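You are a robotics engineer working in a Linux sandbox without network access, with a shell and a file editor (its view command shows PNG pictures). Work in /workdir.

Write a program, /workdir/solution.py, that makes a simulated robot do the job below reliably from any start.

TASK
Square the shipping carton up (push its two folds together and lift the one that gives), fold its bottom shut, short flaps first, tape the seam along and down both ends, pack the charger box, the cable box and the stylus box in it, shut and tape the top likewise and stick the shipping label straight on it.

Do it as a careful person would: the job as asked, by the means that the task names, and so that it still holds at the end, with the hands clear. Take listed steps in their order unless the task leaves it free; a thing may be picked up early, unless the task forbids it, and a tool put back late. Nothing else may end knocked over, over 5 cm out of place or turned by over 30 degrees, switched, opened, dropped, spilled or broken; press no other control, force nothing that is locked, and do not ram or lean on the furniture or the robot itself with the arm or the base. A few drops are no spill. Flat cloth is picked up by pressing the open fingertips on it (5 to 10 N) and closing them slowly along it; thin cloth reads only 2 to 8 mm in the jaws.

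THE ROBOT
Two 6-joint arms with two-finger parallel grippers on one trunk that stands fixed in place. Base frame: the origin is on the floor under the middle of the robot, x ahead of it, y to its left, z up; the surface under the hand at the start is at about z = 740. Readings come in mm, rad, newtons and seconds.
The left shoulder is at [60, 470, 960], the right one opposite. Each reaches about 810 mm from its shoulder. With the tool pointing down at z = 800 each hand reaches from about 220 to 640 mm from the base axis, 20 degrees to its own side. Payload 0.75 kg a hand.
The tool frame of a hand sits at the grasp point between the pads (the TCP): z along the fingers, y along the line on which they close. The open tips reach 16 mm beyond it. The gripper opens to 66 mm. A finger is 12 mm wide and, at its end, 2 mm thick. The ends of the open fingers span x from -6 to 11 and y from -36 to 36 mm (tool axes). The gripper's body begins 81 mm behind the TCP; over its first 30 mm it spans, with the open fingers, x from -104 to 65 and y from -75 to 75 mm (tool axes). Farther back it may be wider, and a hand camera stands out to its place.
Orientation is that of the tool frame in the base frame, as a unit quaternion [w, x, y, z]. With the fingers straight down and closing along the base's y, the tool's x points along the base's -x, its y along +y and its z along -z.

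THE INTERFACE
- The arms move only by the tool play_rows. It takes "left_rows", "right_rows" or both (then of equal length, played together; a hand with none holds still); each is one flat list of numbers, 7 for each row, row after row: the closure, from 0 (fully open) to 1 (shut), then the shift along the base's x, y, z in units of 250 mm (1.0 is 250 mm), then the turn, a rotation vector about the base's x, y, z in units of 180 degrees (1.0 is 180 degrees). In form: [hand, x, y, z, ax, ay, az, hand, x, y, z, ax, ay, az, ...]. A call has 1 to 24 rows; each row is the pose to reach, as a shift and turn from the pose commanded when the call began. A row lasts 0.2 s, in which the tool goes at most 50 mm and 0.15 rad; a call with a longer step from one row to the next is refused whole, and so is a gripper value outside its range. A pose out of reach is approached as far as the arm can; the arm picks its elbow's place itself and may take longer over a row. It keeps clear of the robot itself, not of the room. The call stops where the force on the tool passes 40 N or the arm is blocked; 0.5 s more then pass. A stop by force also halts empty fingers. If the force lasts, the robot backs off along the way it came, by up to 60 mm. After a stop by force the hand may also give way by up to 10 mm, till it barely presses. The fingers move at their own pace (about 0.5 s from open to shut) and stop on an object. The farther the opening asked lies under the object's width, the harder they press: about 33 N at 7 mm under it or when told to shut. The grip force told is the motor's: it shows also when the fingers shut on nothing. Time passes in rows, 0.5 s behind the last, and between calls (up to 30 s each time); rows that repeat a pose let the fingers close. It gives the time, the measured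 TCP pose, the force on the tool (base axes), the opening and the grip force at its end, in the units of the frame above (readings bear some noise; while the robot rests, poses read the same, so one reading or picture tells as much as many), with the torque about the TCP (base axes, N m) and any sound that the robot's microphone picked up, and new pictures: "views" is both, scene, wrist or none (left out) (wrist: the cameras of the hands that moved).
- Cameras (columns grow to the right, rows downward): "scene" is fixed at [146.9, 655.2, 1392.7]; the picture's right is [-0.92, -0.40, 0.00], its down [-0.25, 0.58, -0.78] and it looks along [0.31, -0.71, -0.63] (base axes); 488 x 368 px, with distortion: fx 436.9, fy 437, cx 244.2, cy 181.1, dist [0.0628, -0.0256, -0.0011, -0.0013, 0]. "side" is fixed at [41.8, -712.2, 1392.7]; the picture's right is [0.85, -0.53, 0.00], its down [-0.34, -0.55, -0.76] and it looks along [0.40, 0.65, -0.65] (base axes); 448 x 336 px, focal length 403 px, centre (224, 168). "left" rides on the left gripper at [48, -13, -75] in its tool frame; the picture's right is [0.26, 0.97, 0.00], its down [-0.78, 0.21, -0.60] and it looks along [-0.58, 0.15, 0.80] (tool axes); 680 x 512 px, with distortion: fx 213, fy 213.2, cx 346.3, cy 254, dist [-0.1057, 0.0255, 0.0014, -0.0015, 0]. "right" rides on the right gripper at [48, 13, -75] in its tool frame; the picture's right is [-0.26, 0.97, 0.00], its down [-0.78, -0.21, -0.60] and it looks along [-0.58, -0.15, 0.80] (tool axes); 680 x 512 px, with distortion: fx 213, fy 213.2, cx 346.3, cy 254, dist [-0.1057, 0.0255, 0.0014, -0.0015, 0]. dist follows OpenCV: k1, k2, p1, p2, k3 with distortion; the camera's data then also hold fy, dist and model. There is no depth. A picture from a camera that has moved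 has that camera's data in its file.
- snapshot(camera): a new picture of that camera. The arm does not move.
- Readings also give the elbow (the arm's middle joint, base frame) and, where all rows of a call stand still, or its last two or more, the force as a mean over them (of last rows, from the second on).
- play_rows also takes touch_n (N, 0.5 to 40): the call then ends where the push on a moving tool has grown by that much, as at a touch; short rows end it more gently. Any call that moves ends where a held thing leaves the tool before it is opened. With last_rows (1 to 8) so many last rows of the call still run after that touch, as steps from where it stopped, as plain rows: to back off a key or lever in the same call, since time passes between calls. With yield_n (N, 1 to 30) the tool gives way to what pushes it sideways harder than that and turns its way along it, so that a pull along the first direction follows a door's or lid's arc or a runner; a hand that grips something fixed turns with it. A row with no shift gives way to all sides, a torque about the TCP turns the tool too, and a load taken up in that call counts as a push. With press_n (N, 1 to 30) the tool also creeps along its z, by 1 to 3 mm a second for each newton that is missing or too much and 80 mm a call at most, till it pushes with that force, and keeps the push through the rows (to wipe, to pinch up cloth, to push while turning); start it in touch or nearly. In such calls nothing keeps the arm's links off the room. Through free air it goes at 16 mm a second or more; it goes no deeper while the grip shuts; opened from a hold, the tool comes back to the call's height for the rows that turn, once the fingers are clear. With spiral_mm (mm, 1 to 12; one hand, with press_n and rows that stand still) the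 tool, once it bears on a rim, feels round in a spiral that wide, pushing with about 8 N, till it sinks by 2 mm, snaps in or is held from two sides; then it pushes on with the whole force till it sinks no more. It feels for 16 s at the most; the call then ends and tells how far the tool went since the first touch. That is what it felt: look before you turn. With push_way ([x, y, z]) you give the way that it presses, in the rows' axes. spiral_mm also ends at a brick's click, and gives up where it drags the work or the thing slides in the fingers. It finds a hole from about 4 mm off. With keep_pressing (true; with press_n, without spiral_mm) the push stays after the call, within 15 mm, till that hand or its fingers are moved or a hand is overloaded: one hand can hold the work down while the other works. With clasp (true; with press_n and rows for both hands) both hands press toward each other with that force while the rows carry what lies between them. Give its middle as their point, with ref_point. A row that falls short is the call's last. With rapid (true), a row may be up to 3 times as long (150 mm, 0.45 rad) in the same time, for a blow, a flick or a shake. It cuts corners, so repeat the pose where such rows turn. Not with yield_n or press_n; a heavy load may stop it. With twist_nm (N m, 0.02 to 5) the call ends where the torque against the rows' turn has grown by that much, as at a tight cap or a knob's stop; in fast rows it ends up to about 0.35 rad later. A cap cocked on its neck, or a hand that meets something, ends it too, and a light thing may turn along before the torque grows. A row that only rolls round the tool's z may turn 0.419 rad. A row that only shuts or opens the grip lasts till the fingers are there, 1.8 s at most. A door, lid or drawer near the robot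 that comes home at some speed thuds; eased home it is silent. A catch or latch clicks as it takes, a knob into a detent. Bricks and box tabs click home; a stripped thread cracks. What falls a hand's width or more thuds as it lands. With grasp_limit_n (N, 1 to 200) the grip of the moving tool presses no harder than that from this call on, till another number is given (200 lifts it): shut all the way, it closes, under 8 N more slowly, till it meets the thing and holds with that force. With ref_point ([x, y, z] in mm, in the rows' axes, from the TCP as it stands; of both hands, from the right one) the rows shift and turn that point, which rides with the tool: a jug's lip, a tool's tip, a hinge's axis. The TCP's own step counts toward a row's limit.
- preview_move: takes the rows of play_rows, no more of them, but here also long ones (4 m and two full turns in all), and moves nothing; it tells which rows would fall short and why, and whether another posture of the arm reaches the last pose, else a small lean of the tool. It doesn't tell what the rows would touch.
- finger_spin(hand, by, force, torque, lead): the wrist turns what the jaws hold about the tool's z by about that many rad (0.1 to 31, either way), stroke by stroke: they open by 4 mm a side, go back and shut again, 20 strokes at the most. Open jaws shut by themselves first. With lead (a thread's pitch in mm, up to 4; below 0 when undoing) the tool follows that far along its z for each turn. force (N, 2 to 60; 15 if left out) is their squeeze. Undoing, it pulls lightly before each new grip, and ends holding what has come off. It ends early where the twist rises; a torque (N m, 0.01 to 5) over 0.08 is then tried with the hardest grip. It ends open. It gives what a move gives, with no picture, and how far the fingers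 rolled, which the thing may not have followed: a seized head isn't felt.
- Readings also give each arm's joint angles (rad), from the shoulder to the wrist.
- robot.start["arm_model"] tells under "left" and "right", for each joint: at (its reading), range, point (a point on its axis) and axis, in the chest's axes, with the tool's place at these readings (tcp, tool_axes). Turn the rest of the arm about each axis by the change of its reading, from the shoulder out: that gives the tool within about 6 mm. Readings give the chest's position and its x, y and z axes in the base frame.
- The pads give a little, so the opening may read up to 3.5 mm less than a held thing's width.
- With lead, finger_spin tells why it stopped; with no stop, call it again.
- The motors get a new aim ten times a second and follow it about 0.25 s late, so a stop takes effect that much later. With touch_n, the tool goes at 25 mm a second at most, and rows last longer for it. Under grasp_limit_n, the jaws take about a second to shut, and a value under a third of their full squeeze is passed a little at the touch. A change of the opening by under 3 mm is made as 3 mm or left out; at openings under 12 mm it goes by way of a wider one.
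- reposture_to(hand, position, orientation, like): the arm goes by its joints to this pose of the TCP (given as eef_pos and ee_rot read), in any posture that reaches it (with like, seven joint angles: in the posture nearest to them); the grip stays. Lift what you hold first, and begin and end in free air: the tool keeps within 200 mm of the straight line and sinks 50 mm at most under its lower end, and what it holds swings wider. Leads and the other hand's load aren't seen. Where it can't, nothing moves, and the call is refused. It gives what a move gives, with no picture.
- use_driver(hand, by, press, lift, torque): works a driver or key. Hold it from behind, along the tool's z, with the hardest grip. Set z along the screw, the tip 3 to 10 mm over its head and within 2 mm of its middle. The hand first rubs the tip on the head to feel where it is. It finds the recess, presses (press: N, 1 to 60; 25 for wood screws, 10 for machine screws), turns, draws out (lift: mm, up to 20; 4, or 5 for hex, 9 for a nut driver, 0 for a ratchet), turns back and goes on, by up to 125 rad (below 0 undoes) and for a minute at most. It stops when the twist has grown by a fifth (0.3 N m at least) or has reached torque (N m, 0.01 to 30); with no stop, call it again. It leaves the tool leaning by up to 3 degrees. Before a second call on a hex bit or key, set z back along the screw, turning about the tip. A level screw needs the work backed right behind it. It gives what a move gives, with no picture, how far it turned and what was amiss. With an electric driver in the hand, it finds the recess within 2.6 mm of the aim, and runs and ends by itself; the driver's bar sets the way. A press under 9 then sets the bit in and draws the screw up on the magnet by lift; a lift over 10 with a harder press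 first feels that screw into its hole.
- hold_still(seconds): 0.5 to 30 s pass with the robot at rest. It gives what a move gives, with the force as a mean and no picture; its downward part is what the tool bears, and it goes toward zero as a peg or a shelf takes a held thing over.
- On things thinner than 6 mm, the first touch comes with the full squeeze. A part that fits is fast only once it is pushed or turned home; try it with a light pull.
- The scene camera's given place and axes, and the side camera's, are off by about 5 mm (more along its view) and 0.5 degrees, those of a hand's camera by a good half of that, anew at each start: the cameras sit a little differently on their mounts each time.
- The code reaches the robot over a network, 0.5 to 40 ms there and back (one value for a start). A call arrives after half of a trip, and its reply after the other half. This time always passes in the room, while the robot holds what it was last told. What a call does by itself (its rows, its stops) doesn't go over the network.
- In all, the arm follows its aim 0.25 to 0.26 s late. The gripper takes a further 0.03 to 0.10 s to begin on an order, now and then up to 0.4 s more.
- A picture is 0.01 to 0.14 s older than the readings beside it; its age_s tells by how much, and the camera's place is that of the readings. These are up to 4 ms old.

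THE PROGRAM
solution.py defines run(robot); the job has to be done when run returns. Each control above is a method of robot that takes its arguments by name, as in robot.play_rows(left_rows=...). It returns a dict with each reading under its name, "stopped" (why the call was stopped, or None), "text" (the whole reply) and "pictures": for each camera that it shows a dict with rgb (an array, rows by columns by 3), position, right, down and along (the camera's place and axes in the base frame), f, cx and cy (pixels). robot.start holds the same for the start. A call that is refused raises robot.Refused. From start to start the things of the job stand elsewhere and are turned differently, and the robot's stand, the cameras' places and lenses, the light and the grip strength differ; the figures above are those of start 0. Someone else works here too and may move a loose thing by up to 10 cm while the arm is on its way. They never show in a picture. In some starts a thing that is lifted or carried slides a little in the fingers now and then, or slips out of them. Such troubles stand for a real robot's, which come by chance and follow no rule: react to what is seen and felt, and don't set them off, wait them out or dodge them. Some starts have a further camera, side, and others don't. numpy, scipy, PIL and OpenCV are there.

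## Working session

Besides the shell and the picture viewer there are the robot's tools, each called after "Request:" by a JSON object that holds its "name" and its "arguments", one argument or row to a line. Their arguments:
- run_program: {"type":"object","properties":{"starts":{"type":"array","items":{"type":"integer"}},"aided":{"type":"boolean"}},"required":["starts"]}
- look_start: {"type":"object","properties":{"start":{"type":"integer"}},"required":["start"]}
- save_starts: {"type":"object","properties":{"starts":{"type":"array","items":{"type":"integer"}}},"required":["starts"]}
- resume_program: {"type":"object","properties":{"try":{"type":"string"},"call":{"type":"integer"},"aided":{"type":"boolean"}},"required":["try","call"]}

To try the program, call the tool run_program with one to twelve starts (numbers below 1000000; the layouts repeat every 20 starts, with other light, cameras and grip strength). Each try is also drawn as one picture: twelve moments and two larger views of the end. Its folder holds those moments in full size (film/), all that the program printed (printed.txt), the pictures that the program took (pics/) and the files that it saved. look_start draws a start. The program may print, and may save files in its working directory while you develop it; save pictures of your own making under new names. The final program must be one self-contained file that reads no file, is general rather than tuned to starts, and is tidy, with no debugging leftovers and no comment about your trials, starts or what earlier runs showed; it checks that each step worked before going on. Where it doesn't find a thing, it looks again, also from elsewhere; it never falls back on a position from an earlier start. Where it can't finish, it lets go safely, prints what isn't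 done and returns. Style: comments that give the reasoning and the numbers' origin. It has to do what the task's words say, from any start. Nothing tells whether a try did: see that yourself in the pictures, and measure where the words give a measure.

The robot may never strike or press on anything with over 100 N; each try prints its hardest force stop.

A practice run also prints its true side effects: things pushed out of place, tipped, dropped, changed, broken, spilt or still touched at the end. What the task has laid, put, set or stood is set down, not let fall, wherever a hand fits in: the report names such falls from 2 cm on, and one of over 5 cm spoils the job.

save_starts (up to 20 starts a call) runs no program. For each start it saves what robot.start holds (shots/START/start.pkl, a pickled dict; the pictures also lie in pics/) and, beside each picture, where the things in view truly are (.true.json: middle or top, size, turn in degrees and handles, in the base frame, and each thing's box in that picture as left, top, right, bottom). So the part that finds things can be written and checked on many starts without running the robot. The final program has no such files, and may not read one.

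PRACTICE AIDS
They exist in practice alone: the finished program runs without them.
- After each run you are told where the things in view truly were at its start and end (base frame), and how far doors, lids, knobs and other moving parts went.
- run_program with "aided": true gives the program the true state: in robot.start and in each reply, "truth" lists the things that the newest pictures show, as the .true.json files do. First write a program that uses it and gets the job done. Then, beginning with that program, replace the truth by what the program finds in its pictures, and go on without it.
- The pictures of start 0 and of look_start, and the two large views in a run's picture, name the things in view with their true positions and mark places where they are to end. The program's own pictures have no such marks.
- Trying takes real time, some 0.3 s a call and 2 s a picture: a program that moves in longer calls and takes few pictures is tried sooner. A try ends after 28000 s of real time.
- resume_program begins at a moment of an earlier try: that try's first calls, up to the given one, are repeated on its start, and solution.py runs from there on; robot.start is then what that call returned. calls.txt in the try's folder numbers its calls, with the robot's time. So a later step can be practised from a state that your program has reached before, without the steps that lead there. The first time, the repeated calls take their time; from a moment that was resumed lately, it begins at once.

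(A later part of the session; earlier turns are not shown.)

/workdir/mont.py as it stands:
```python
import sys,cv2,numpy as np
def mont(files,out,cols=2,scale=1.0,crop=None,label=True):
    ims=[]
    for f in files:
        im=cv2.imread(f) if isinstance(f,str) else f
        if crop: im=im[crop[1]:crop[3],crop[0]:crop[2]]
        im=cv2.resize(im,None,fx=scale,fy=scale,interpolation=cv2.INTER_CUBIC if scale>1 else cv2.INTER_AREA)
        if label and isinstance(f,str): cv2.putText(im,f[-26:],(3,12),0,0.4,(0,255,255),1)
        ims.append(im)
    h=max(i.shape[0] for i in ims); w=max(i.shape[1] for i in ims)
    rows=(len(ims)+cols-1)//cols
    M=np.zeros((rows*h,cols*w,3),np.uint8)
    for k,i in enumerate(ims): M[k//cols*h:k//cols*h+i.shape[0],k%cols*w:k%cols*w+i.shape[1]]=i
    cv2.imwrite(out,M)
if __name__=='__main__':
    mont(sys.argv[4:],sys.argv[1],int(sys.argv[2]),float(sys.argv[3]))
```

Request:
{"name": "run_program", "arguments": {
  "starts": [602,606,608,611,614,615,617]
}}

```text
start 602: the program ran to its end; ended at 2078 s after 1225 calls; force stops 0; side effects: none; picture: runs/128_start602/film.png
truly, at the start (base frame, mm): shipping carton middle [378.0, -210.0, 742.0], turned -86.0 degrees; charger box middle [513.0, -29.0, 758.0], turned -168.0 degrees; shipping carton inside top [333.0, -214.0, 818.0], turned -86.0 degrees; cable box middle [337.0, 87.0, 752.0], turned 107.0 degrees; stylus box middle [270.0, 75.0, 751.0], turned -88.0 degrees; shipping label middle [485.0, 95.0, 815.0], turned -90.0 degrees; label feeder middle [511.0, 95.0, 777.0], turned -90.0 degrees; shipping carton left bottom flap middle [291.0, -182.0, 748.0], turned to 0.0 degrees (shut 90.0, open 0.0); shipping carton front bottom flap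 middle [289.0, -217.0, 742.0], turned to 0.0 degrees (shut 90.0, open 0.0); shipping carton left wall middle [375.0, -175.0, 748.0], turned to 2.0 degrees (shut 90.0, open 0.0); shipping carton back bottom flap middle [300.0, -366.0, 751.0], turned to 0.0 degrees (shut 90.0, open 0.0); shipping carton back wall middle [389.0, -360.0, 751.0], turned to 178.0 degrees (shut 90.0, open 0.0); shipping carton left top flap middle [460.0, -169.0, 748.0], turned to 0.0 degrees (shut 90.0, open 0.0); shipping carton right bottom flap middle [307.0, -401.0, 744.0], turned to -0.0 degrees (shut 90.0, open 0.0); shipping carton right wall middle [391.0, -395.0, 744.0], turned to 2.0 degrees (shut 90.0, open 0.0); shipping carton front top flap middle [466.0, -204.0, 742.0], turned to 0.0 degrees (shut 90.0, open 0.0)
truly, at the end (base frame, mm): shipping carton middle [457.0, -196.0, 792.0], turned -83.0 degrees; shipping label middle [348.0, -216.0, 845.0], turned -173.0 degrees; shipping carton right top flap middle [389.0, -283.0, 838.0], turned to 92.3 degrees (shut 90.0, open 0.0); shipping carton back top flap middle [344.0, -218.0, 843.0], turned to 90.4 degrees (shut 90.0, open 0.0); shipping carton right wall middle [396.0, -321.0, 792.0], turned to 87.4 degrees (shut 90.0, open 0.0); shipping carton front top flap middle [419.0, -201.0, 843.0], turned to 90.3 degrees (shut 90.0, open 0.0); shipping carton back wall middle [306.0, -223.0, 792.0], turned to 92.6 degrees (shut 90.0, open 0.0); shipping carton left top flap middle [373.0, -136.0, 839.0], turned to 90.7 degrees (shut 90.0, open 0.0); red tape gun middle [396.0, -589.0, 769.0], turned 10.0 degrees; shipping carton left wall middle [367.0, -99.0, 792.0], turned to 87.4 degrees (shut 90.0, open 0.0)
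truly, parts that move: shipping carton left bottom flap turns from 90 (shut) to 0 (open) degrees: 0 at the start, 0 to 158.6 on the way, 89.8 at the end; shipping carton front bottom flap turns from 90 (shut) to 0 (open) degrees: 0 at the start, 0 to 90.5 on the way, 90.1 at the end; shipping carton left wall turns from 90 (shut) to 0 (open) degrees: 2 at the start, 2 to 135 on the way, 87.4 at the end; shipping carton back bottom flap turns from 90 (shut) to 0 (open) degrees: 0 at the start, -1.9 to 90.7 on the way, 90 at the end; shipping carton back wall turns from 90 (shut) to 0 (open) degrees: 178 at the start, 45 to 178 on the way, 92.6 at the end; shipping carton left top flap turns from 90 (shut) to 0 (open) degrees: 0 at the start, 0 to 151.1 on the way, 90.7 at the end; shipping carton right bottom flap turns from 90 (shut) to 0 (open) degrees: -0 at the start, -0 to 158.3 on the way, 89.8 at the end; shipping carton right wall turns from 90 (shut) to 0 (open) degrees: 2 at the start, 2 to 135 on the way, 87.4 at the end
Trouble with squaring the carton: the fold does not give.
The carton is packed, taped and labelled.

start 606: the program ran to its end; ended at 1831 s after 1075 calls; force stops 0; side effects: none; picture: runs/128_start606/film.png
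truly, at the start (base frame, mm): shipping carton middle [475.0, -275.0, 742.0], turned -90.0 degrees; charger box middle [461.0, -119.0, 758.0], turned -162.0 degrees; shipping carton inside top [430.0, -275.0, 818.0], turned -90.0 degrees; cable box middle [495.0, 139.0, 752.0], turned 20.0 degrees; stylus box middle [425.0, 32.0, 751.0], turned 161.0 degrees; shipping label middle [585.0, -5.0, 815.0], turned -90.0 degrees; shipping carton back wall middle [475.0, -425.0, 751.0], turned to 178.0 degrees (shut 90.0, open 0.0); shipping carton back bottom flap middle [386.0, -425.0, 751.0], turned to 0.0 degrees (shut 90.0, open 0.0); shipping carton right wall middle [475.0, -460.0, 744.0], turned to 2.0 degrees (shut 90.0, open 0.0); shipping carton right bottom flap middle [390.0, -460.0, 744.0], turned to -0.0 degrees (shut 90.0, open 0.0); shipping carton back top flap middle [564.0, -425.0, 751.0], turned to 0.0 degrees (shut 90.0, open 0.0); shipping carton front bottom flap middle [386.0, -275.0, 742.0], turned to 0.0 degrees (shut 90.0, open 0.0); shipping carton left wall middle [475.0, -240.0, 748.0], turned to 2.0 degrees (shut 90.0, open 0.0); shipping carton right top flap middle [560.0, -460.0, 744.0], turned to -0.0 degrees (shut 90.0, open 0.0); shipping carton left bottom flap middle [390.0, -240.0, 748.0], turned to 0.0 degrees (shut 90.0, open 0.0); shipping carton front top flap middle [564.0, -275.0, 742.0], turned to 0.0 degrees (shut 90.0, open 0.0)
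truly, at the end (base frame, mm): shipping carton middle [466.0, -204.0, 792.0], turned -85.0 degrees; shipping label middle [357.0, -214.0, 845.0], turned -176.0 degrees; shipping carton right top flap middle [395.0, -288.0, 839.0], turned to 90.5 degrees (shut 90.0, open 0.0); shipping carton back top flap middle [352.0, -221.0, 843.0], turned to 90.3 degrees (shut 90.0, open 0.0); shipping carton right wall middle [400.0, -326.0, 792.0], turned to 87.4 degrees (shut 90.0, open 0.0); shipping carton front top flap middle [428.0, -208.0, 843.0], turned to 90.3 degrees (shut 90.0, open 0.0); shipping carton back wall middle [314.0, -225.0, 792.0], turned to 92.6 degrees (shut 90.0, open 0.0); shipping carton left top flap middle [385.0, -141.0, 839.0], turned to 90.9 degrees (shut 90.0, open 0.0); shipping carton left wall middle [380.0, -103.0, 792.0], turned to 87.4 degrees (shut 90.0, open 0.0)
truly, parts that move: shipping carton back wall turns from 90 (shut) to 0 (open) degrees: 178 at the start, 45 to 178 on the way, 92.6 at the end; shipping carton back bottom flap turns from 90 (shut) to 0 (open) degrees: 0 at the start, -1.9 to 90.4 on the way, 90.1 at the end; shipping carton right wall turns from 90 (shut) to 0 (open) degrees: 2 at the start, 2 to 135 on the way, 87.4 at the end; shipping carton right bottom flap turns from 90 (shut) to 0 (open) degrees: -0 at the start, -0 to 155.3 on the way, 89.8 at the end; shipping carton back top flap turns from 90 (shut) to 0 (open) degrees: 0 at the start, -45.9 to 90.3 on the way, 90.3 at the end; shipping carton front bottom flap turns from 90 (shut) to 0 (open) degrees: 0 at the start, 0 to 90.4 on the way, 90.2 at the end; shipping carton left wall turns from 90 (shut) to 0 (open) degrees: 2 at the start, 2 to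 135 on the way, 87.4 at the end; shipping carton right top flap turns from 90 (shut) to 0 (open) degrees: -0 at the start, -3.2 to 149.4 on the way, 90.5 at the end
The carton is packed, taped and labelled.

start 608: the program ran to its end; ended at 1736 s after 981 calls; force stops 0; side effects: none; picture: runs/128_start608/film.png
truly, at the start (base frame, mm): shipping carton middle [317.0, -161.0, 742.0], turned -65.0 degrees; charger box middle [313.0, 25.0, 758.0], turned -87.0 degrees; shipping carton inside top [277.0, -180.0, 818.0], turned -65.0 degrees; cable box middle [230.0, 209.0, 752.0], turned -72.0 degrees; stylus box middle [270.0, 110.0, 751.0], turned 10.0 degrees; shipping label middle [470.0, 54.0, 815.0], turned -70.0 degrees; label feeder middle [494.0, 63.0, 777.0], turned -70.0 degrees; shipping carton left top flap middle [380.0, -94.0, 748.0], turned to 0.0 degrees (shut 90.0, open 0.0); shipping carton left wall middle [303.0, -129.0, 748.0], turned to 2.0 degrees (shut 90.0, open 0.0); shipping carton front top flap middle [398.0, -124.0, 742.0], turned to 0.0 degrees (shut 90.0, open 0.0); shipping carton left bottom flap middle [225.0, -165.0, 748.0], turned to 0.0 degrees (shut 90.0, open 0.0); shipping carton front bottom flap middle [237.0, -199.0, 742.0], turned to 0.0 degrees (shut 90.0, open 0.0); shipping carton back wall middle [380.0, -298.0, 751.0], turned to 178.0 degrees (shut 90.0, open 0.0); shipping carton back bottom flap middle [299.0, -335.0, 751.0], turned to 0.0 degrees (shut 90.0, open 0.0); shipping carton back top flap middle [461.0, -260.0, 751.0], turned to 0.0 degrees (shut 90.0, open 0.0); shipping carton right wall middle [395.0, -330.0, 744.0], turned to 2.0 degrees (shut 90.0, open 0.0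)
truly, at the end (base frame, mm): shipping carton middle [444.0, -192.0, 792.0], turned -78.0 degrees; shipping label middle [336.0, -210.0, 845.0], turned -168.0 degrees; shipping carton right top flap middle [385.0, -277.0, 839.0], turned to 90.0 degrees (shut 90.0, open 0.0); shipping carton back top flap middle [330.0, -210.0, 843.0], turned to 90.3 degrees (shut 90.0, open 0.0); shipping carton right wall middle [392.0, -314.0, 792.0], turned to 92.1 degrees (shut 90.0, open 0.0); shipping carton front top flap middle [407.0, -200.0, 843.0], turned to 90.3 degrees (shut 90.0, open 0.0); shipping carton back wall middle [293.0, -218.0, 792.0], turned to 87.9 degrees (shut 90.0, open 0.0); shipping carton left top flap middle [352.0, -133.0, 839.0], turned to 90.6 degrees (shut 90.0, open 0.0); red tape gun middle [351.0, -588.0, 769.0], turned 33.0 degrees; shipping carton left wall middle [345.0, -96.0, 792.0], turned to 92.1 degrees (shut 90.0, open 0.0); leaflet middle [633.0, -243.0, 873.0], turned -88.0 degrees
truly, parts that move: shipping carton left top flap turns from 90 (shut) to 0 (open) degrees: 0 at the start, 0 to 150.2 on the way, 90.6 at the end; shipping carton left wall turns from 90 (shut) to 0 (open) degrees: 2 at the start, 2 to 135 on the way, 92.1 at the end; shipping carton front top flap turns from 90 (shut) to 0 (open) degrees: 0 at the start, -51.1 to 90.4 on the way, 90.3 at the end; shipping carton left bottom flap turns from 90 (shut) to 0 (open) degrees: 0 at the start, -0.1 to 155.5 on the way, 89.7 at the end; shipping carton front bottom flap turns from 90 (shut) to 0 (open) degrees: 0 at the start, 0 to 90.4 on the way, 90 at the end; shipping carton back wall turns from 90 (shut) to 0 (open) degrees: 178 at the start, 45 to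 178 on the way, 87.9 at the end; shipping carton back bottom flap turns from 90 (shut) to 0 (open) degrees: 0 at the start, -1.8 to 90.4 on the way, 90 at the end; shipping carton back top flap turns from 90 (shut) to 0 (open) degrees: 0 at the start, -60.1 to 90.3 on the way, 90.3 at the end
The carton is packed, taped and labelled.

start 611: the program ran to its end; ended at 1389 s after 810 calls; force stops 2, the hardest at 42 N; side effects: none; picture: runs/128_start611/film.png
truly, at the start (base frame, mm): shipping carton middle [299.0, -242.0, 742.0], turned -78.0 degrees; charger box middle [264.0, -54.0, 758.0], turned 162.0 degrees; shipping carton inside top [256.0, -251.0, 818.0], turned -78.0 degrees; cable box middle [262.0, 247.0, 752.0], turned 175.0 degrees; stylus box middle [412.0, -20.0, 751.0], turned -176.0 degrees; shipping label middle [335.0, 88.0, 815.0], turned -89.0 degrees; label feeder middle [361.0, 89.0, 777.0], turned -89.0 degrees; shipping carton back top flap middle [417.0, -371.0, 751.0], turned to 0.0 degrees (shut 90.0, open 0.0); shipping carton back wall middle [330.0, -388.0, 751.0], turned to 178.0 degrees (shut 90.0, open 0.0); shipping carton back bottom flap middle [243.0, -406.0, 751.0], turned to 0.0 degrees (shut 90.0, open 0.0); shipping carton front top flap middle [387.0, -224.0, 742.0], turned to 0.0 degrees (shut 90.0, open 0.0); shipping carton left top flap middle [376.0, -190.0, 748.0], turned to 0.0 degrees (shut 90.0, open 0.0); leaflet middle [622.0, -259.0, 873.0], turned -92.0 degrees; red tape gun middle [486.0, -602.0, 769.0], turned 17.0 degrees; shipping carton left wall middle [292.0, -207.0, 748.0], turned to 2.0 degrees (shut 90.0, open 0.0); shipping carton front bottom flap middle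 [212.0, -259.0, 742.0], turned to 0.0 degrees (shut 90.0, open 0.0)
truly, at the end (base frame, mm): shipping carton middle [447.0, -186.0, 866.0], turned 104.0 degrees; charger box middle [344.0, 322.0, 758.0], turned 135.0 degrees; shipping carton inside top [372.0, -205.0, 911.0], turned 104.0 degrees; cable box middle [262.0, 247.0, 752.0], turned 175.0 degrees; stylus box middle [411.0, 247.0, 751.0], turned 46.0 degrees; shipping label middle [335.0, 88.0, 815.0], turned -89.0 degrees; shipping carton left bottom flap middle [391.0, -273.0, 910.0], turned to 95.0 degrees (shut 90.0, open 0.0); shipping carton back bottom flap middle [333.0, -208.0, 917.0], turned to 90.4 degrees (shut 90.0, open 0.0); shipping carton left wall middle [398.0, -311.0, 866.0], turned to 87.5 degrees (shut 90.0, open 0.0); shipping carton front bottom flap middle [410.0, -196.0, 917.0], turned to 90.4 degrees (shut 90.0, open 0.0); shipping carton back wall middle [296.0, -218.0, 866.0], turned to 92.5 degrees (shut 90.0, open 0.0); shipping carton right bottom flap middle [352.0, -131.0, 910.0], turned to 95.3 degrees (shut 90.0, open 0.0); red tape gun middle [394.0, -464.0, 802.0], turned -102.0 degrees; shipping carton left top flap middle [398.0, -310.0, 782.0], turned to 0.7 degrees (shut 90.0, open 0.0); shipping carton back top flap middle [296.0, -217.0, 778.0], turned to 0.5 degrees (shut 90.0, open 0.0); shipping carton right wall middle [344.0, -93.0, 866.0], turned to 87.5 degrees (shut 90.0, open 0.0)
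truly, parts that move: shipping carton back top flap turns from 90 (shut) to 0 (open) degrees: 0 at the start, 0 to 7.2 on the way, 0.5 at the end; shipping carton back wall turns from 90 (shut) to 0 (open) degrees: 178 at the start, 45 to 178 on the way, 92.5 at the end; shipping carton back bottom flap turns from 90 (shut) to 0 (open) degrees: 0 at the start, -1.8 to 90.5 on the way, 90.4 at the end; shipping carton front top flap turns from 90 (shut) to 0 (open) degrees: 0 at the start, 0 to 3.4 on the way, 1.1 at the end; shipping carton left top flap turns from 90 (shut) to 0 (open) degrees: 0 at the start, 0 to 0.7 on the way, 0.7 at the end; shipping carton left wall turns from 90 (shut) to 0 (open) degrees: 2 at the start, 2 to 135 on the way, 87.5 at the end; shipping carton front bottom flap turns from 90 (shut) to 0 (open) degrees: 0 at the start, 0 to 90.5 on the way, 90.4 at the end; shipping carton left bottom flap turns from 90 (shut) to 0 (open) degrees: 0 at the start, 0 to 157.3 on the way, 95 at the end
Trouble with taping the bottom: the tape gun is not in the hand.
Trouble with taping the bottom: a move was stopped (stopped in row 10 (right hand): the force on the tool passed its limit at 40 N (the readings are from after the stop); the commanded pose is now the measured one).
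Trouble with taping the bottom: a move was stopped (stopped in row 8 (right hand): the force on the tool passed its limit at 42 N (the readings are from after the stop); the commanded pose is now the measured one).
Trouble with taping the bottom: the tape gun is not found.
Trouble with taping the bottom: the tape gun is not found.
Trouble with taping the bottom: the tape gun is not found.
Trouble with taping the bottom: the tape gun is not found.
Not done: taping the bottom, turning it over, opening the top, packing, folding the top shut, taping the top, labelling.

start 614: the program ran to its end; ended at 1650 s after 982 calls; force stops 0; side effects: none; picture: runs/128_start614/film.png
truly, at the start (base frame, mm): shipping carton middle [424.0, -91.0, 742.0], turned -92.0 degrees; charger box middle [356.0, 84.0, 758.0], turned 37.0 degrees; shipping carton inside top [380.0, -89.0, 818.0], turned -92.0 degrees; cable box middle [357.0, 255.0, 752.0], turned 98.0 degrees; stylus box middle [258.0, 123.0, 751.0], turned -97.0 degrees; shipping label middle [526.0, 180.0, 815.0], turned -107.0 degrees; shipping carton left bottom flap middle [341.0, -53.0, 748.0], turned to 0.0 degrees (shut 90.0, open 0.0); shipping carton front bottom flap middle [335.0, -88.0, 742.0], turned to 0.0 degrees (shut 90.0, open 0.0); label feeder middle [551.0, 172.0, 777.0], turned -107.0 degrees; shipping carton left wall middle [426.0, -56.0, 748.0], turned to 2.0 degrees (shut 90.0, open 0.0); shipping carton back bottom flap middle [330.0, -238.0, 751.0], turned to 0.0 degrees (shut 90.0, open 0.0); shipping carton back wall middle [419.0, -241.0, 751.0], turned to 178.0 degrees (shut 90.0, open 0.0); shipping carton right bottom flap middle [333.0, -273.0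, 744.0], turned to -0.0 degrees (shut 90.0, open 0.0); shipping carton left top flap middle [510.0, -59.0, 748.0], turned to 0.0 degrees (shut 90.0, open 0.0); shipping carton front top flap middle [513.0, -94.0, 742.0], turned to 0.0 degrees (shut 90.0, open 0.0); shipping carton right wall middle [418.0, -276.0, 744.0], turned to 2.0 degrees (shut 90.0, open 0.0)
truly, at the end (base frame, mm): shipping carton middle [447.0, -198.0, 792.0], turned -82.0 degrees; shipping label middle [343.0, -215.0, 845.0], turned -172.0 degrees; shipping carton right top flap middle [381.0, -285.0, 838.0], turned to 92.0 degrees (shut 90.0, open 0.0); shipping carton back top flap middle [334.0, -220.0, 843.0], turned to 90.4 degrees (shut 90.0, open 0.0); shipping carton right wall middle [388.0, -323.0, 792.0], turned to 88.1 degrees (shut 90.0, open 0.0); shipping carton front top flap middle [410.0, -204.0, 843.0], turned to 90.3 degrees (shut 90.0, open 0.0); shipping carton back wall middle [296.0, -226.0, 792.0], turned to 91.9 degrees (shut 90.0, open 0.0); shipping carton left top flap middle [362.0, -139.0, 839.0], turned to 90.8 degrees (shut 90.0, open 0.0); red tape gun middle [379.0, -494.0, 769.0], turned 9.0 degrees; shipping carton left wall middle [355.0, -101.0, 792.0], turned to 88.1 degrees (shut 90.0, open 0.0)
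truly, parts that move: shipping carton left bottom flap turns from 90 (shut) to 0 (open) degrees: 0 at the start, 0 to 156.8 on the way, 89.7 at the end; shipping carton front bottom flap turns from 90 (shut) to 0 (open) degrees: 0 at the start, 0 to 90.5 on the way, 90 at the end; shipping carton left wall turns from 90 (shut) to 0 (open) degrees: 2 at the start, 2 to 135 on the way, 88.1 at the end; shipping carton back bottom flap turns from 90 (shut) to 0 (open) degrees: 0 at the start, -1.8 to 90.5 on the way, 90.1 at the end; shipping carton back wall turns from 90 (shut) to 0 (open) degrees: 178 at the start, 45 to 178 on the way, 91.9 at the end; shipping carton right bottom flap turns from 90 (shut) to 0 (open) degrees: -0 at the start, -0 to 156.6 on the way, 89.7 at the end; shipping carton left top flap turns from 90 (shut) to 0 (open) degrees: 0 at the start, 0 to 149.9 on the way, 90.8 at the end; shipping carton front top flap turns from 90 (shut) to 0 (open) degrees: 0 at the start, -49.2 to 90.4 on the way, 90.3 at the end
The carton is packed, taped and labelled.

start 615: the program ran to its end; ended at 1796 s after 1036 calls; force stops 0; side effects: none; picture: runs/128_start615/film.png
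truly, at the start (base frame, mm): shipping carton middle [395.0, -259.0, 742.0], turned -108.0 degrees; charger box middle [386.0, -58.0, 758.0], turned -7.0 degrees; shipping carton inside top [353.0, -245.0, 818.0], turned -108.0 degrees; cable box middle [320.0, 160.0, 752.0], turned -34.0 degrees; stylus box middle [220.0, 25.0, 751.0], turned -88.0 degrees; shipping label middle [435.0, 45.0, 815.0], turned -90.0 degrees; label feeder middle [461.0, 45.0, 777.0], turned -90.0 degrees; shipping carton back top flap middle [433.0, -429.0, 751.0], turned to 0.0 degrees (shut 90.0, open 0.0); shipping carton right top flap middle [418.0, -461.0, 744.0], turned to -0.0 degrees (shut 90.0, open 0.0); shipping carton back wall middle [348.0, -401.0, 751.0], turned to 178.0 degrees (shut 90.0, open 0.0); shipping carton right wall middle [337.0, -435.0, 744.0], turned to 2.0 degrees (shut 90.0, open 0.0); shipping carton front top flap middle [480.0, -286.0, 742.0], turned to 0.0 degrees (shut 90.0, open 0.0); leaflet middle [674.0, -300.0, 873.0], turned -90.0 degrees; shipping carton left bottom flap middle [326.0, -199.0, 748.0], turned to 0.0 degrees (shut 90.0, open 0.0); shipping carton left top flap middle [487.0, -252.0, 748.0], turned to 0.0 degrees (shut 90.0, open 0.0); shipping carton back bottom flap middle [264.0, -373.0, 751.0], turned to 0.0 degrees (shut 90.0, open 0.0)
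truly, at the end (base frame, mm): shipping carton middle [456.0, -199.0, 792.0], turned -81.0 degrees; shipping label middle [348.0, -219.0, 845.0], turned -171.0 degrees; shipping carton right top flap middle [390.0, -286.0, 838.0], turned to 91.5 degrees (shut 90.0, open 0.0); shipping carton back top flap middle [342.0, -221.0, 843.0], turned to 90.4 degrees (shut 90.0, open 0.0); shipping carton right wall middle [397.0, -323.0, 792.0], turned to 88.0 degrees (shut 90.0, open 0.0); shipping carton front top flap middle [418.0, -205.0, 843.0], turned to 90.3 degrees (shut 90.0, open 0.0); shipping carton back wall middle [305.0, -227.0, 792.0], turned to 92.0 degrees (shut 90.0, open 0.0); shipping carton left top flap middle [370.0, -140.0, 838.0], turned to 91.6 degrees (shut 90.0, open 0.0); shipping carton left wall middle [363.0, -102.0, 792.0], turned to 88.0 degrees (shut 90.0, open 0.0); red tape gun middle [348.0, -639.0, 769.0], turned 10.0 degrees
truly, parts that move: shipping carton back top flap turns from 90 (shut) to 0 (open) degrees: 0 at the start, -42.7 to 90.4 on the way, 90.4 at the end; shipping carton right top flap turns from 90 (shut) to 0 (open) degrees: -0 at the start, -0 to 152.1 on the way, 91.5 at the end; shipping carton back wall turns from 90 (shut) to 0 (open) degrees: 178 at the start, 45 to 178 on the way, 92 at the end; shipping carton right wall turns from 90 (shut) to 0 (open) degrees: 2 at the start, 2 to 135 on the way, 88 at the end; shipping carton front top flap turns from 90 (shut) to 0 (open) degrees: 0 at the start, -49.4 to 90.4 on the way, 90.3 at the end; shipping carton left bottom flap turns from 90 (shut) to 0 (open) degrees: 0 at the start, 0 to 159.6 on the way, 89.8 at the end; shipping carton left top flap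 turns from 90 (shut) to 0 (open) degrees: 0 at the start, 0 to 151.3 on the way, 91.6 at the end; shipping carton back bottom flap turns from 90 (shut) to 0 (open) degrees: 0 at the start, -1.9 to 90.5 on the way, 90 at the end
The carton is packed, taped and labelled.

start 617: the program ran to its end; ended at 1753 s after 992 calls; force stops 0; side effects: none; picture: runs/128_start617/film.png
truly, at the start (base frame, mm): shipping carton middle [475.0, -275.0, 742.0], turned -90.0 degrees; charger box middle [454.0, -111.0, 758.0], turned -21.0 degrees; shipping carton inside top [430.0, -275.0, 818.0], turned -90.0 degrees; cable box middle [446.0, 138.0, 752.0], turned -80.0 degrees; stylus box middle [415.0, 30.0, 751.0], turned 174.0 degrees; shipping label middle [585.0, -5.0, 815.0], turned -90.0 degrees; shipping carton back bottom flap middle [386.0, -425.0, 751.0], turned to 0.0 degrees (shut 90.0, open 0.0); shipping carton back wall middle [475.0, -425.0, 751.0], turned to 178.0 degrees (shut 90.0, open 0.0); shipping carton front bottom flap middle [386.0, -275.0, 742.0], turned to 0.0 degrees (shut 90.0, open 0.0); shipping carton right bottom flap middle [390.0, -460.0, 744.0], turned to -0.0 degrees (shut 90.0, open 0.0); shipping carton left bottom flap middle [390.0, -240.0, 748.0], turned to 0.0 degrees (shut 90.0, open 0.0); shipping carton right wall middle [475.0, -460.0, 744.0], turned to 2.0 degrees (shut 90.0, open 0.0); shipping carton left wall middle [475.0, -240.0, 748.0], turned to 2.0 degrees (shut 90.0, open 0.0); shipping carton back top flap middle [564.0, -425.0, 751.0], turned to 0.0 degrees (shut 90.0, open 0.0); shipping carton front top flap middle [564.0, -275.0, 742.0], turned to 0.0 degrees (shut 90.0, open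 0.0); shipping carton right top flap middle [560.0, -460.0, 744.0], turned to -0.0 degrees (shut 90.0, open 0.0)
truly, at the end (base frame, mm): shipping carton middle [460.0, -195.0, 792.0], turned -80.0 degrees; shipping label middle [350.0, -217.0, 845.0], turned -171.0 degrees; shipping carton right top flap middle [396.0, -283.0, 837.0], turned to 93.6 degrees (shut 90.0, open 0.0); shipping carton back top flap middle [347.0, -220.0, 843.0], turned to 90.4 degrees (shut 90.0, open 0.0); shipping carton right wall middle [404.0, -321.0, 792.0], turned to 88.0 degrees (shut 90.0, open 0.0); shipping carton front top flap middle [423.0, -201.0, 843.0], turned to 90.3 degrees (shut 90.0, open 0.0); shipping carton back wall middle [310.0, -226.0, 792.0], turned to 92.0 degrees (shut 90.0, open 0.0); shipping carton left top flap middle [373.0, -138.0, 838.0], turned to 91.1 degrees (shut 90.0, open 0.0); shipping carton left wall middle [365.0, -100.0, 792.0], turned to 88.0 degrees (shut 90.0, open 0.0)
truly, parts that move: shipping carton back bottom flap turns from 90 (shut) to 0 (open) degrees: 0 at the start, -1.8 to 90.5 on the way, 90.1 at the end; shipping carton back wall turns from 90 (shut) to 0 (open) degrees: 178 at the start, 45 to 178 on the way, 92 at the end; shipping carton front bottom flap turns from 90 (shut) to 0 (open) degrees: 0 at the start, 0 to 90.5 on the way, 90.1 at the end; shipping carton right bottom flap turns from 90 (shut) to 0 (open) degrees: -0 at the start, -0 to 155.8 on the way, 89.8 at the end; shipping carton left bottom flap turns from 90 (shut) to 0 (open) degrees: 0 at the start, 0 to 154.7 on the way, 89.7 at the end; shipping carton right wall turns from 90 (shut) to 0 (open) degrees: 2 at the start, 2 to 135 on the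 way, 88 at the end; shipping carton left wall turns from 90 (shut) to 0 (open) degrees: 2 at the start, 2 to 135 on the way, 88 at the end; shipping carton back top flap turns from 90 (shut) to 0 (open) degrees: 0 at the start, -44.6 to 90.4 on the way, 90.4 at the end
The carton is packed, taped and labelled.
```

```bash
cd /workdir && cmp solution.py exp/solution_127.py && echo same && python3 sheet.py v/a.png runs/128_start{602,606,608}; python3 sheet.py v/b.png runs/128_start{614,615,617}; ls runs/128_start611; tail -30 runs/128_start611/printed.txt; ls runs/128_start611/pics | tail -20
```

```text
same
calls.txt
film
film.png
pics
printed.txt
solution.py
Trouble with taping the bottom: the tape gun is not in the hand.
Trouble with taping the bottom: a move was stopped (stopped in row 10 (right hand): the force on the tool passed its limit at 40 N (the readings are from after the stop); the commanded pose is now the measured one).
Trouble with taping the bottom: a move was stopped (stopped in row 8 (right hand): the force on the tool passed its limit at 42 N (the readings are from after the stop); the commanded pose is now the measured one).
Trouble with taping the bottom: the tape gun is not found.
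Trouble with taping the bottom: the tape gun is not found.
Trouble with taping the bottom: the tape gun is not found.
Trouble with taping the bottom: the tape gun is not found.
Not done: taping the bottom, turning it over, opening the top, packing, folding the top shut, taping the top, labelling.
830_scene.json
830_scene.png
831_side.json
831_side.png
833_right.json
833_right.png
835_right.json
835_right.png
837_right.json
837_right.png
839_left.json
839_left.png
842_left.json
842_left.png
844_left.json
844_left.png
847_scene.json
847_scene.png
848_side.json
848_side.png
```

View /workdir/v/a.png

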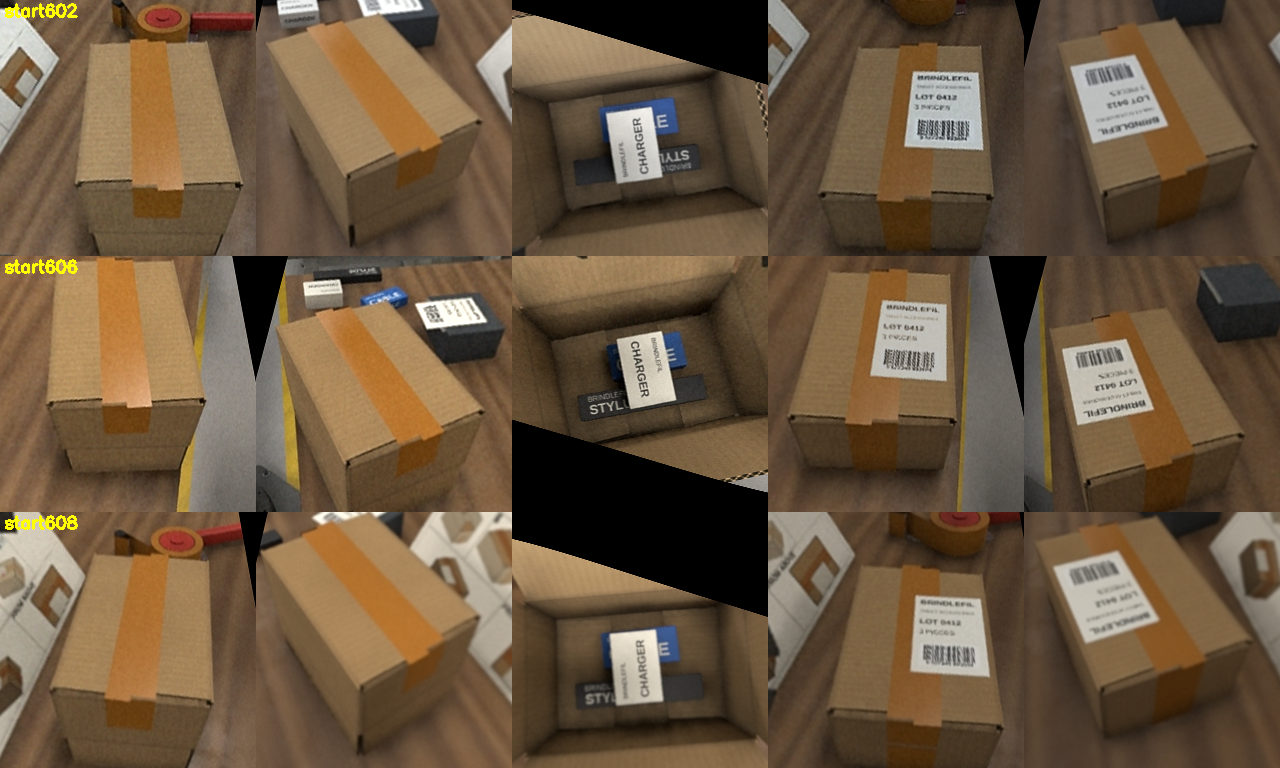

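View /workdir/v/b.png

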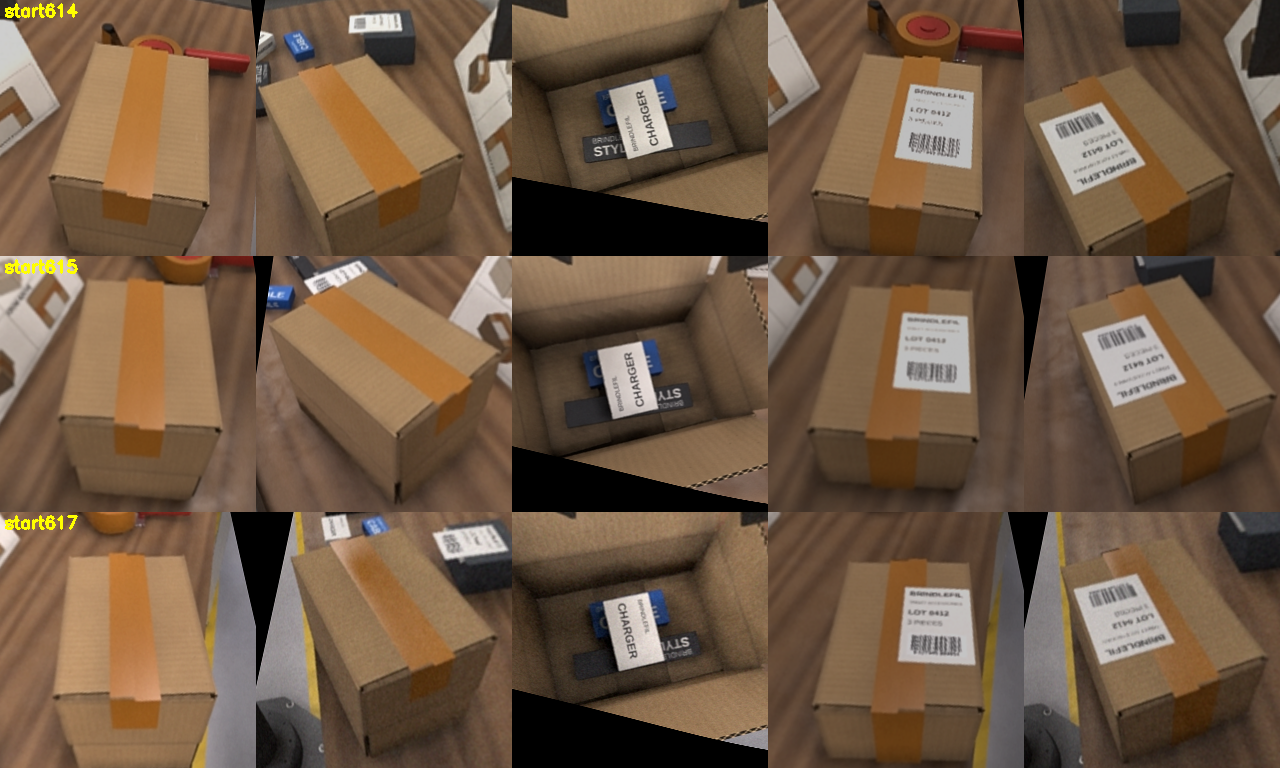

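View /workdir/runs/128_start611/film.png

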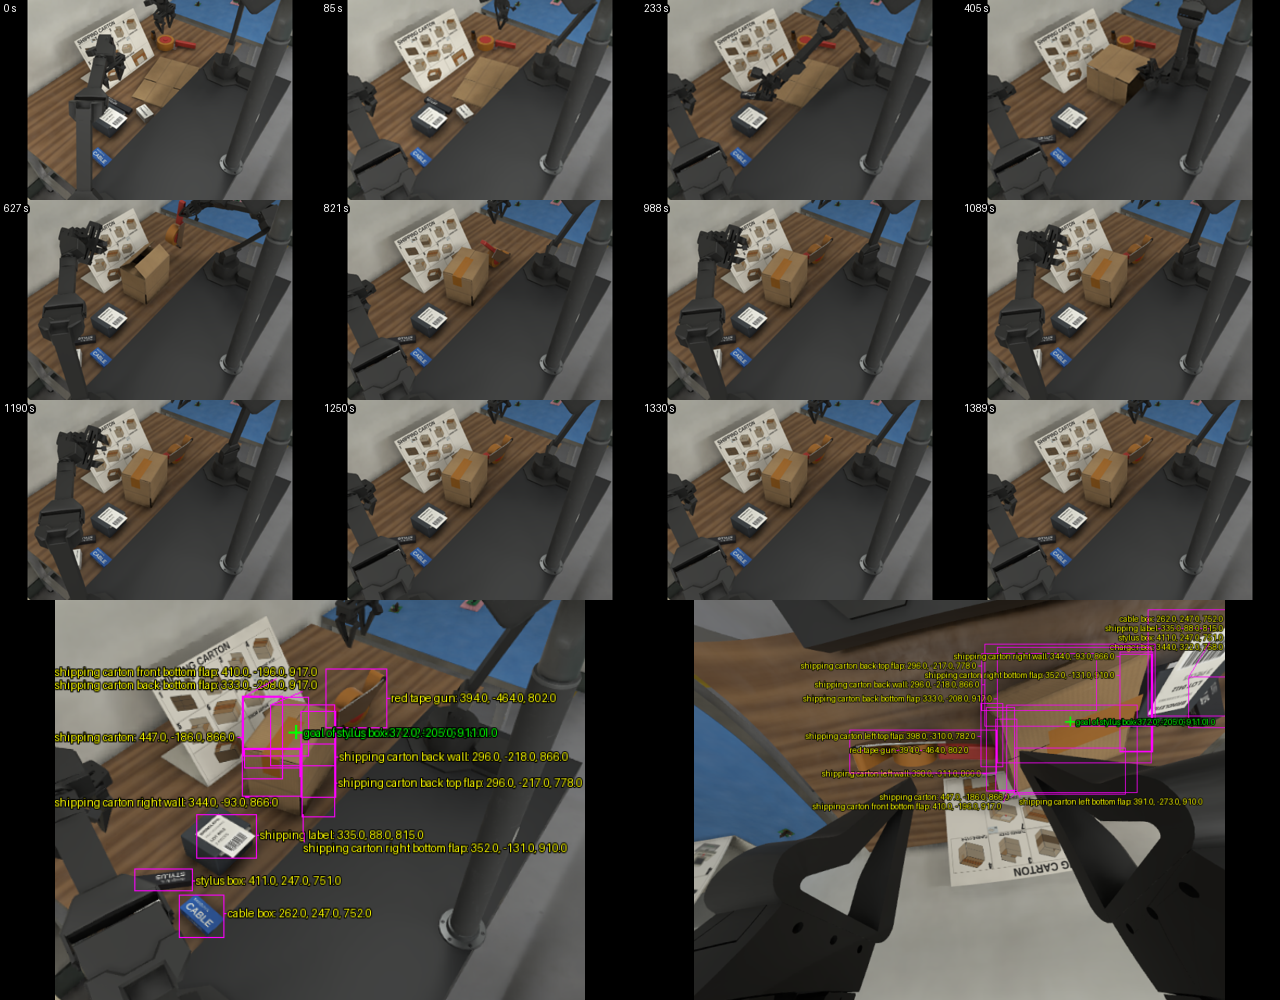

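```bash
cd /workdir && grep -n -i "stop\|thud\|slip\|left the\|leaves" runs/128_start611/calls.txt | cut -c1-260 | tail -30; wc -l runs/128_start611/calls.txt; ls runs/128_start611/pics | grep png | tr '\n' ' '
```

```text
810 runs/128_start611/calls.txt
000_left.png 000_right.png 000_scene.png 000_side.png 004_right.png 006_right.png 010_right.png 018_right.png 024_right.png 028_right.png 032_right.png 037_right.png 043_left.png 048_left.png 054_left.png 056_left.png 059_left.png 061_left.png 068_left.png 074_scene.png 075_side.png 077_right.png 079_right.png 082_right.png 087_left.png 089_left.png 091_left.png 095_scene.png 096_side.png 101_left.png 107_left.png 123_right.png 125_right.png 140_left.png 143_left.png 156_left.png 157_right.png 158_scene.png 159_side.png 164_left.png 165_right.png 166_scene.png 167_side.png 177_left.png 178_right.png 179_scene.png 180_side.png 221_left.png 222_right.png 223_scene.png 224_side.png 240_left.png 241_right.png 242_scene.png 243_side.png 257_left.png 258_right.png 259_scene.png 260_side.png 270_left.png 271_right.png 272_scene.png 273_side.png 285_left.png 286_right.png 287_scene.png 288_side.png 300_left.png 301_right.png 302_scene.png 303_side.png 328_left.png 329_right.png 330_scene.png 331_side.png 334_left.png 335_right.png 336_scene.png 337_side.png 344_right.png 346_right.png 358_right.png 361_left.png 362_right.png 363_scene.png 364_side.png 371_right.png 373_right.png 375_right.png 378_right.png 383_right.png 385_right.png 387_right.png 389_right.png 405_right.png 408_left.png 409_right.png 410_scene.png 411_side.png 424_left.png 425_right.png 426_scene.png 427_side.png 440_left.png 441_right.png 442_scene.png 443_side.png 448_right.png 450_right.png 464_right.png 472_right.png 474_right.png 476_right.png 480_left.png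 482_left.png 484_left.png 487_scene.png 488_side.png 491_left.png 492_right.png 493_scene.png 494_side.png 495_left.png 496_right.png 497_scene.png 498_side.png 502_right.png 504_right.png 506_right.png 510_left.png 512_left.png 514_left.png 517_scene.png 518_side.png 536_left.png 537_right.png 538_scene.png 539_side.png 542_left.png 543_right.png 544_scene.png 545_side.png 549_right.png 551_right.png 553_right.png 557_left.png 559_left.png 561_left.png 564_scene.png 565_side.png 567_right.png 569_right.png 571_right.png 574_left.png 576_left.png 578_left.png 580_scene.png 581_side.png 593_left.png 594_right.png 595_scene.png 596_side.png 597_left.png 598_right.png 599_scene.png 600_side.png 604_right.png 606_right.png 608_right.png 612_left.png 614_left.png 616_left.png 619_scene.png 620_side.png 622_right.png 624_right.png 626_right.png 629_left.png 631_left.png 633_left.png 635_scene.png 636_side.png 638_right.png 640_right.png 642_right.png 644_left.png 647_left.png 649_left.png 652_scene.png 653_side.png 658_left.png 659_right.png 660_scene.png 661_side.png 662_left.png 663_right.png 664_scene.png 665_side.png 669_right.png 671_right.png 673_right.png 677_left.png 679_left.png 681_left.png 684_scene.png 685_side.png 687_right.png 689_right.png 691_right.png 694_left.png 696_left.png 698_left.png 700_scene.png 701_side.png 703_right.png 705_right.png 707_right.png 709_left.png 712_left.png 714_left.png 717_scene.png 718_side.png 723_left.png 724_right.png 725_scene.png 726_side.png 727_left.png 728_right.png 729_scene.png 730_side.png 734_right.png 736_right.png 738_right.png 742_left.png 744_left.png 746_left.png 749_scene.png 750_side.png 752_right.png 754_right.png 756_right.png 759_left.png 761_left.png 763_left.png 765_scene.png 766_side.png 768_right.png 770_right.png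 772_right.png 774_left.png 777_left.png 779_left.png 782_scene.png 783_side.png 788_left.png 789_right.png 790_scene.png 791_side.png 792_left.png 793_right.png 794_scene.png 795_side.png 799_right.png 801_right.png 803_right.png 807_left.png 809_left.png 811_left.png 814_scene.png 815_side.png 817_right.png 819_right.png 821_right.png 824_left.png 826_left.png 828_left.png 830_scene.png 831_side.png 833_right.png 835_right.png 837_right.png 839_left.png 842_left.png 844_left.png 847_scene.png 848_side.png 
```

```bash
cd /workdir && P=runs/128_start611/pics; python3 mont.py v/c.png 4 0.6 $P/448_right.png $P/450_right.png $P/464_right.png $P/488_side.png $P/502_right.png $P/504_right.png $P/518_side.png $P/539_side.png $P/549_right.png $P/551_right.png $P/565_side.png $P/596_side.png $P/604_right.png $P/606_right.png $P/620_side.png $P/848_side.png; sed -n '420,570p' runs/128_start611/calls.txt | cut -c1-170
```

```text
420 779.0 s play_rows
421 780.1 s play_rows
422 781.2 s play_rows
423 782.3 s play_rows
424 783.4 s play_rows
425 783.4 s snapshot
426 784.4 s play_rows
427 785.3 s play_rows
428 786.0 s play_rows
429 789.2 s play_rows
430 790.3 s play_rows
431 792.2 s play_rows
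432 792.2 s snapshot
433 794.0 s play_rows
434 794.0 s snapshot
435 797.5 s play_rows
436 797.5 s snapshot
437 800.9 s play_rows
438 806.2 s play_rows
439 808.3 s play_rows
440 808.3 s snapshot
441 809.6 s play_rows
442 809.6 s snapshot
443 812.6 s play_rows
444 812.6 s snapshot
445 818.0 s play_rows
446 821.4 s play_rows
447 821.4 s snapshot
448 821.4 s snapshot
449 826.6 s play_rows
450 830.2 s play_rows
451 830.2 s snapshot
452 830.3 s snapshot
453 830.3 s snapshot
454 830.3 s snapshot
455 830.7 s snapshot
456 830.7 s snapshot
457 830.8 s snapshot
458 830.8 s snapshot
459 833.7 s play_rows
460 834.4 s play_rows
461 839.1 s play_rows
462 839.1 s snapshot
463 840.9 s play_rows
464 840.9 s snapshot
465 844.5 s play_rows
466 844.5 s snapshot
467 847.8 s play_rows
468 853.1 s play_rows
469 855.3 s play_rows
470 855.3 s snapshot
471 856.6 s play_rows
472 856.6 s snapshot
473 859.5 s play_rows
474 859.5 s snapshot
475 864.9 s play_rows
476 868.2 s play_rows
477 868.2 s snapshot
478 868.2 s snapshot
479 871.5 s play_rows
480 875.7 s play_rows
481 877.0 s play_rows
482 878.4 s play_rows
483 879.7 s play_rows
484 881.8 s play_rows
485 882.7 s play_rows
486 885.1 s play_rows
487 886.0 s play_rows
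488 887.1 s play_rows
489 888.5 s play_rows
490 889.4 s play_rows
491 890.2 s play_rows
492 895.5 s play_rows
493 896.2 s play_rows
494 898.8 s play_rows
495 902.3 s play_rows
496 902.3 s snapshot
497 902.3 s snapshot
498 902.4 s snapshot
499 902.4 s snapshot
500 903.5 s play_rows
501 904.2 s play_rows
502 904.2 s snapshot
503 904.2 s snapshot
504 904.3 s snapshot
505 904.3 s snapshot
506 907.0 s play_rows
507 908.0 s play_rows
508 912.7 s play_rows
509 912.7 s snapshot
510 914.4 s play_rows
511 914.4 s snapshot
512 918.0 s play_rows
513 918.0 s snapshot
514 921.3 s play_rows
515 926.7 s play_rows
516 928.8 s play_rows
517 928.8 s snapshot
518 930.1 s play_rows
519 930.1 s snapshot
520 933.1 s play_rows
521 933.1 s snapshot
522 938.4 s play_rows
523 941.8 s play_rows
524 941.8 s snapshot
525 941.8 s snapshot
526 945.8 s play_rows
527 945.8 s snapshot
528 947.4 s play_rows
529 947.4 s snapshot
530 950.5 s play_rows
531 950.5 s snapshot
532 952.6 s play_rows
533 956.2 s play_rows
534 956.2 s snapshot
535 957.7 s play_rows
536 957.7 s snapshot
537 960.7 s play_rows
538 960.7 s snapshot
539 962.6 s play_rows
540 962.6 s snapshot
541 962.6 s snapshot
542 964.7 s play_rows
543 969.8 s play_rows
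544 971.1 s play_rows
545 973.5 s play_rows
546 974.2 s play_rows
547 975.5 s play_rows
548 976.6 s play_rows
549 977.5 s play_rows
550 982.2 s play_rows
551 984.6 s play_rows
552 987.9 s play_rows
553 987.9 s snapshot
554 987.9 s snapshot
555 987.9 s snapshot
556 988.0 s snapshot
557 988.4 s snapshot
558 988.4 s snapshot
559 988.4 s snapshot
560 988.5 s snapshot
561 991.2 s play_rows
562 991.9 s play_rows
563 996.6 s play_rows
564 996.6 s snapshot
565 998.4 s play_rows
566 998.4 s snapshot
567 1001.9 s play_rows
568 1001.9 s snapshot
569 1005.3 s play_rows
570 1010.6 s play_rows
```

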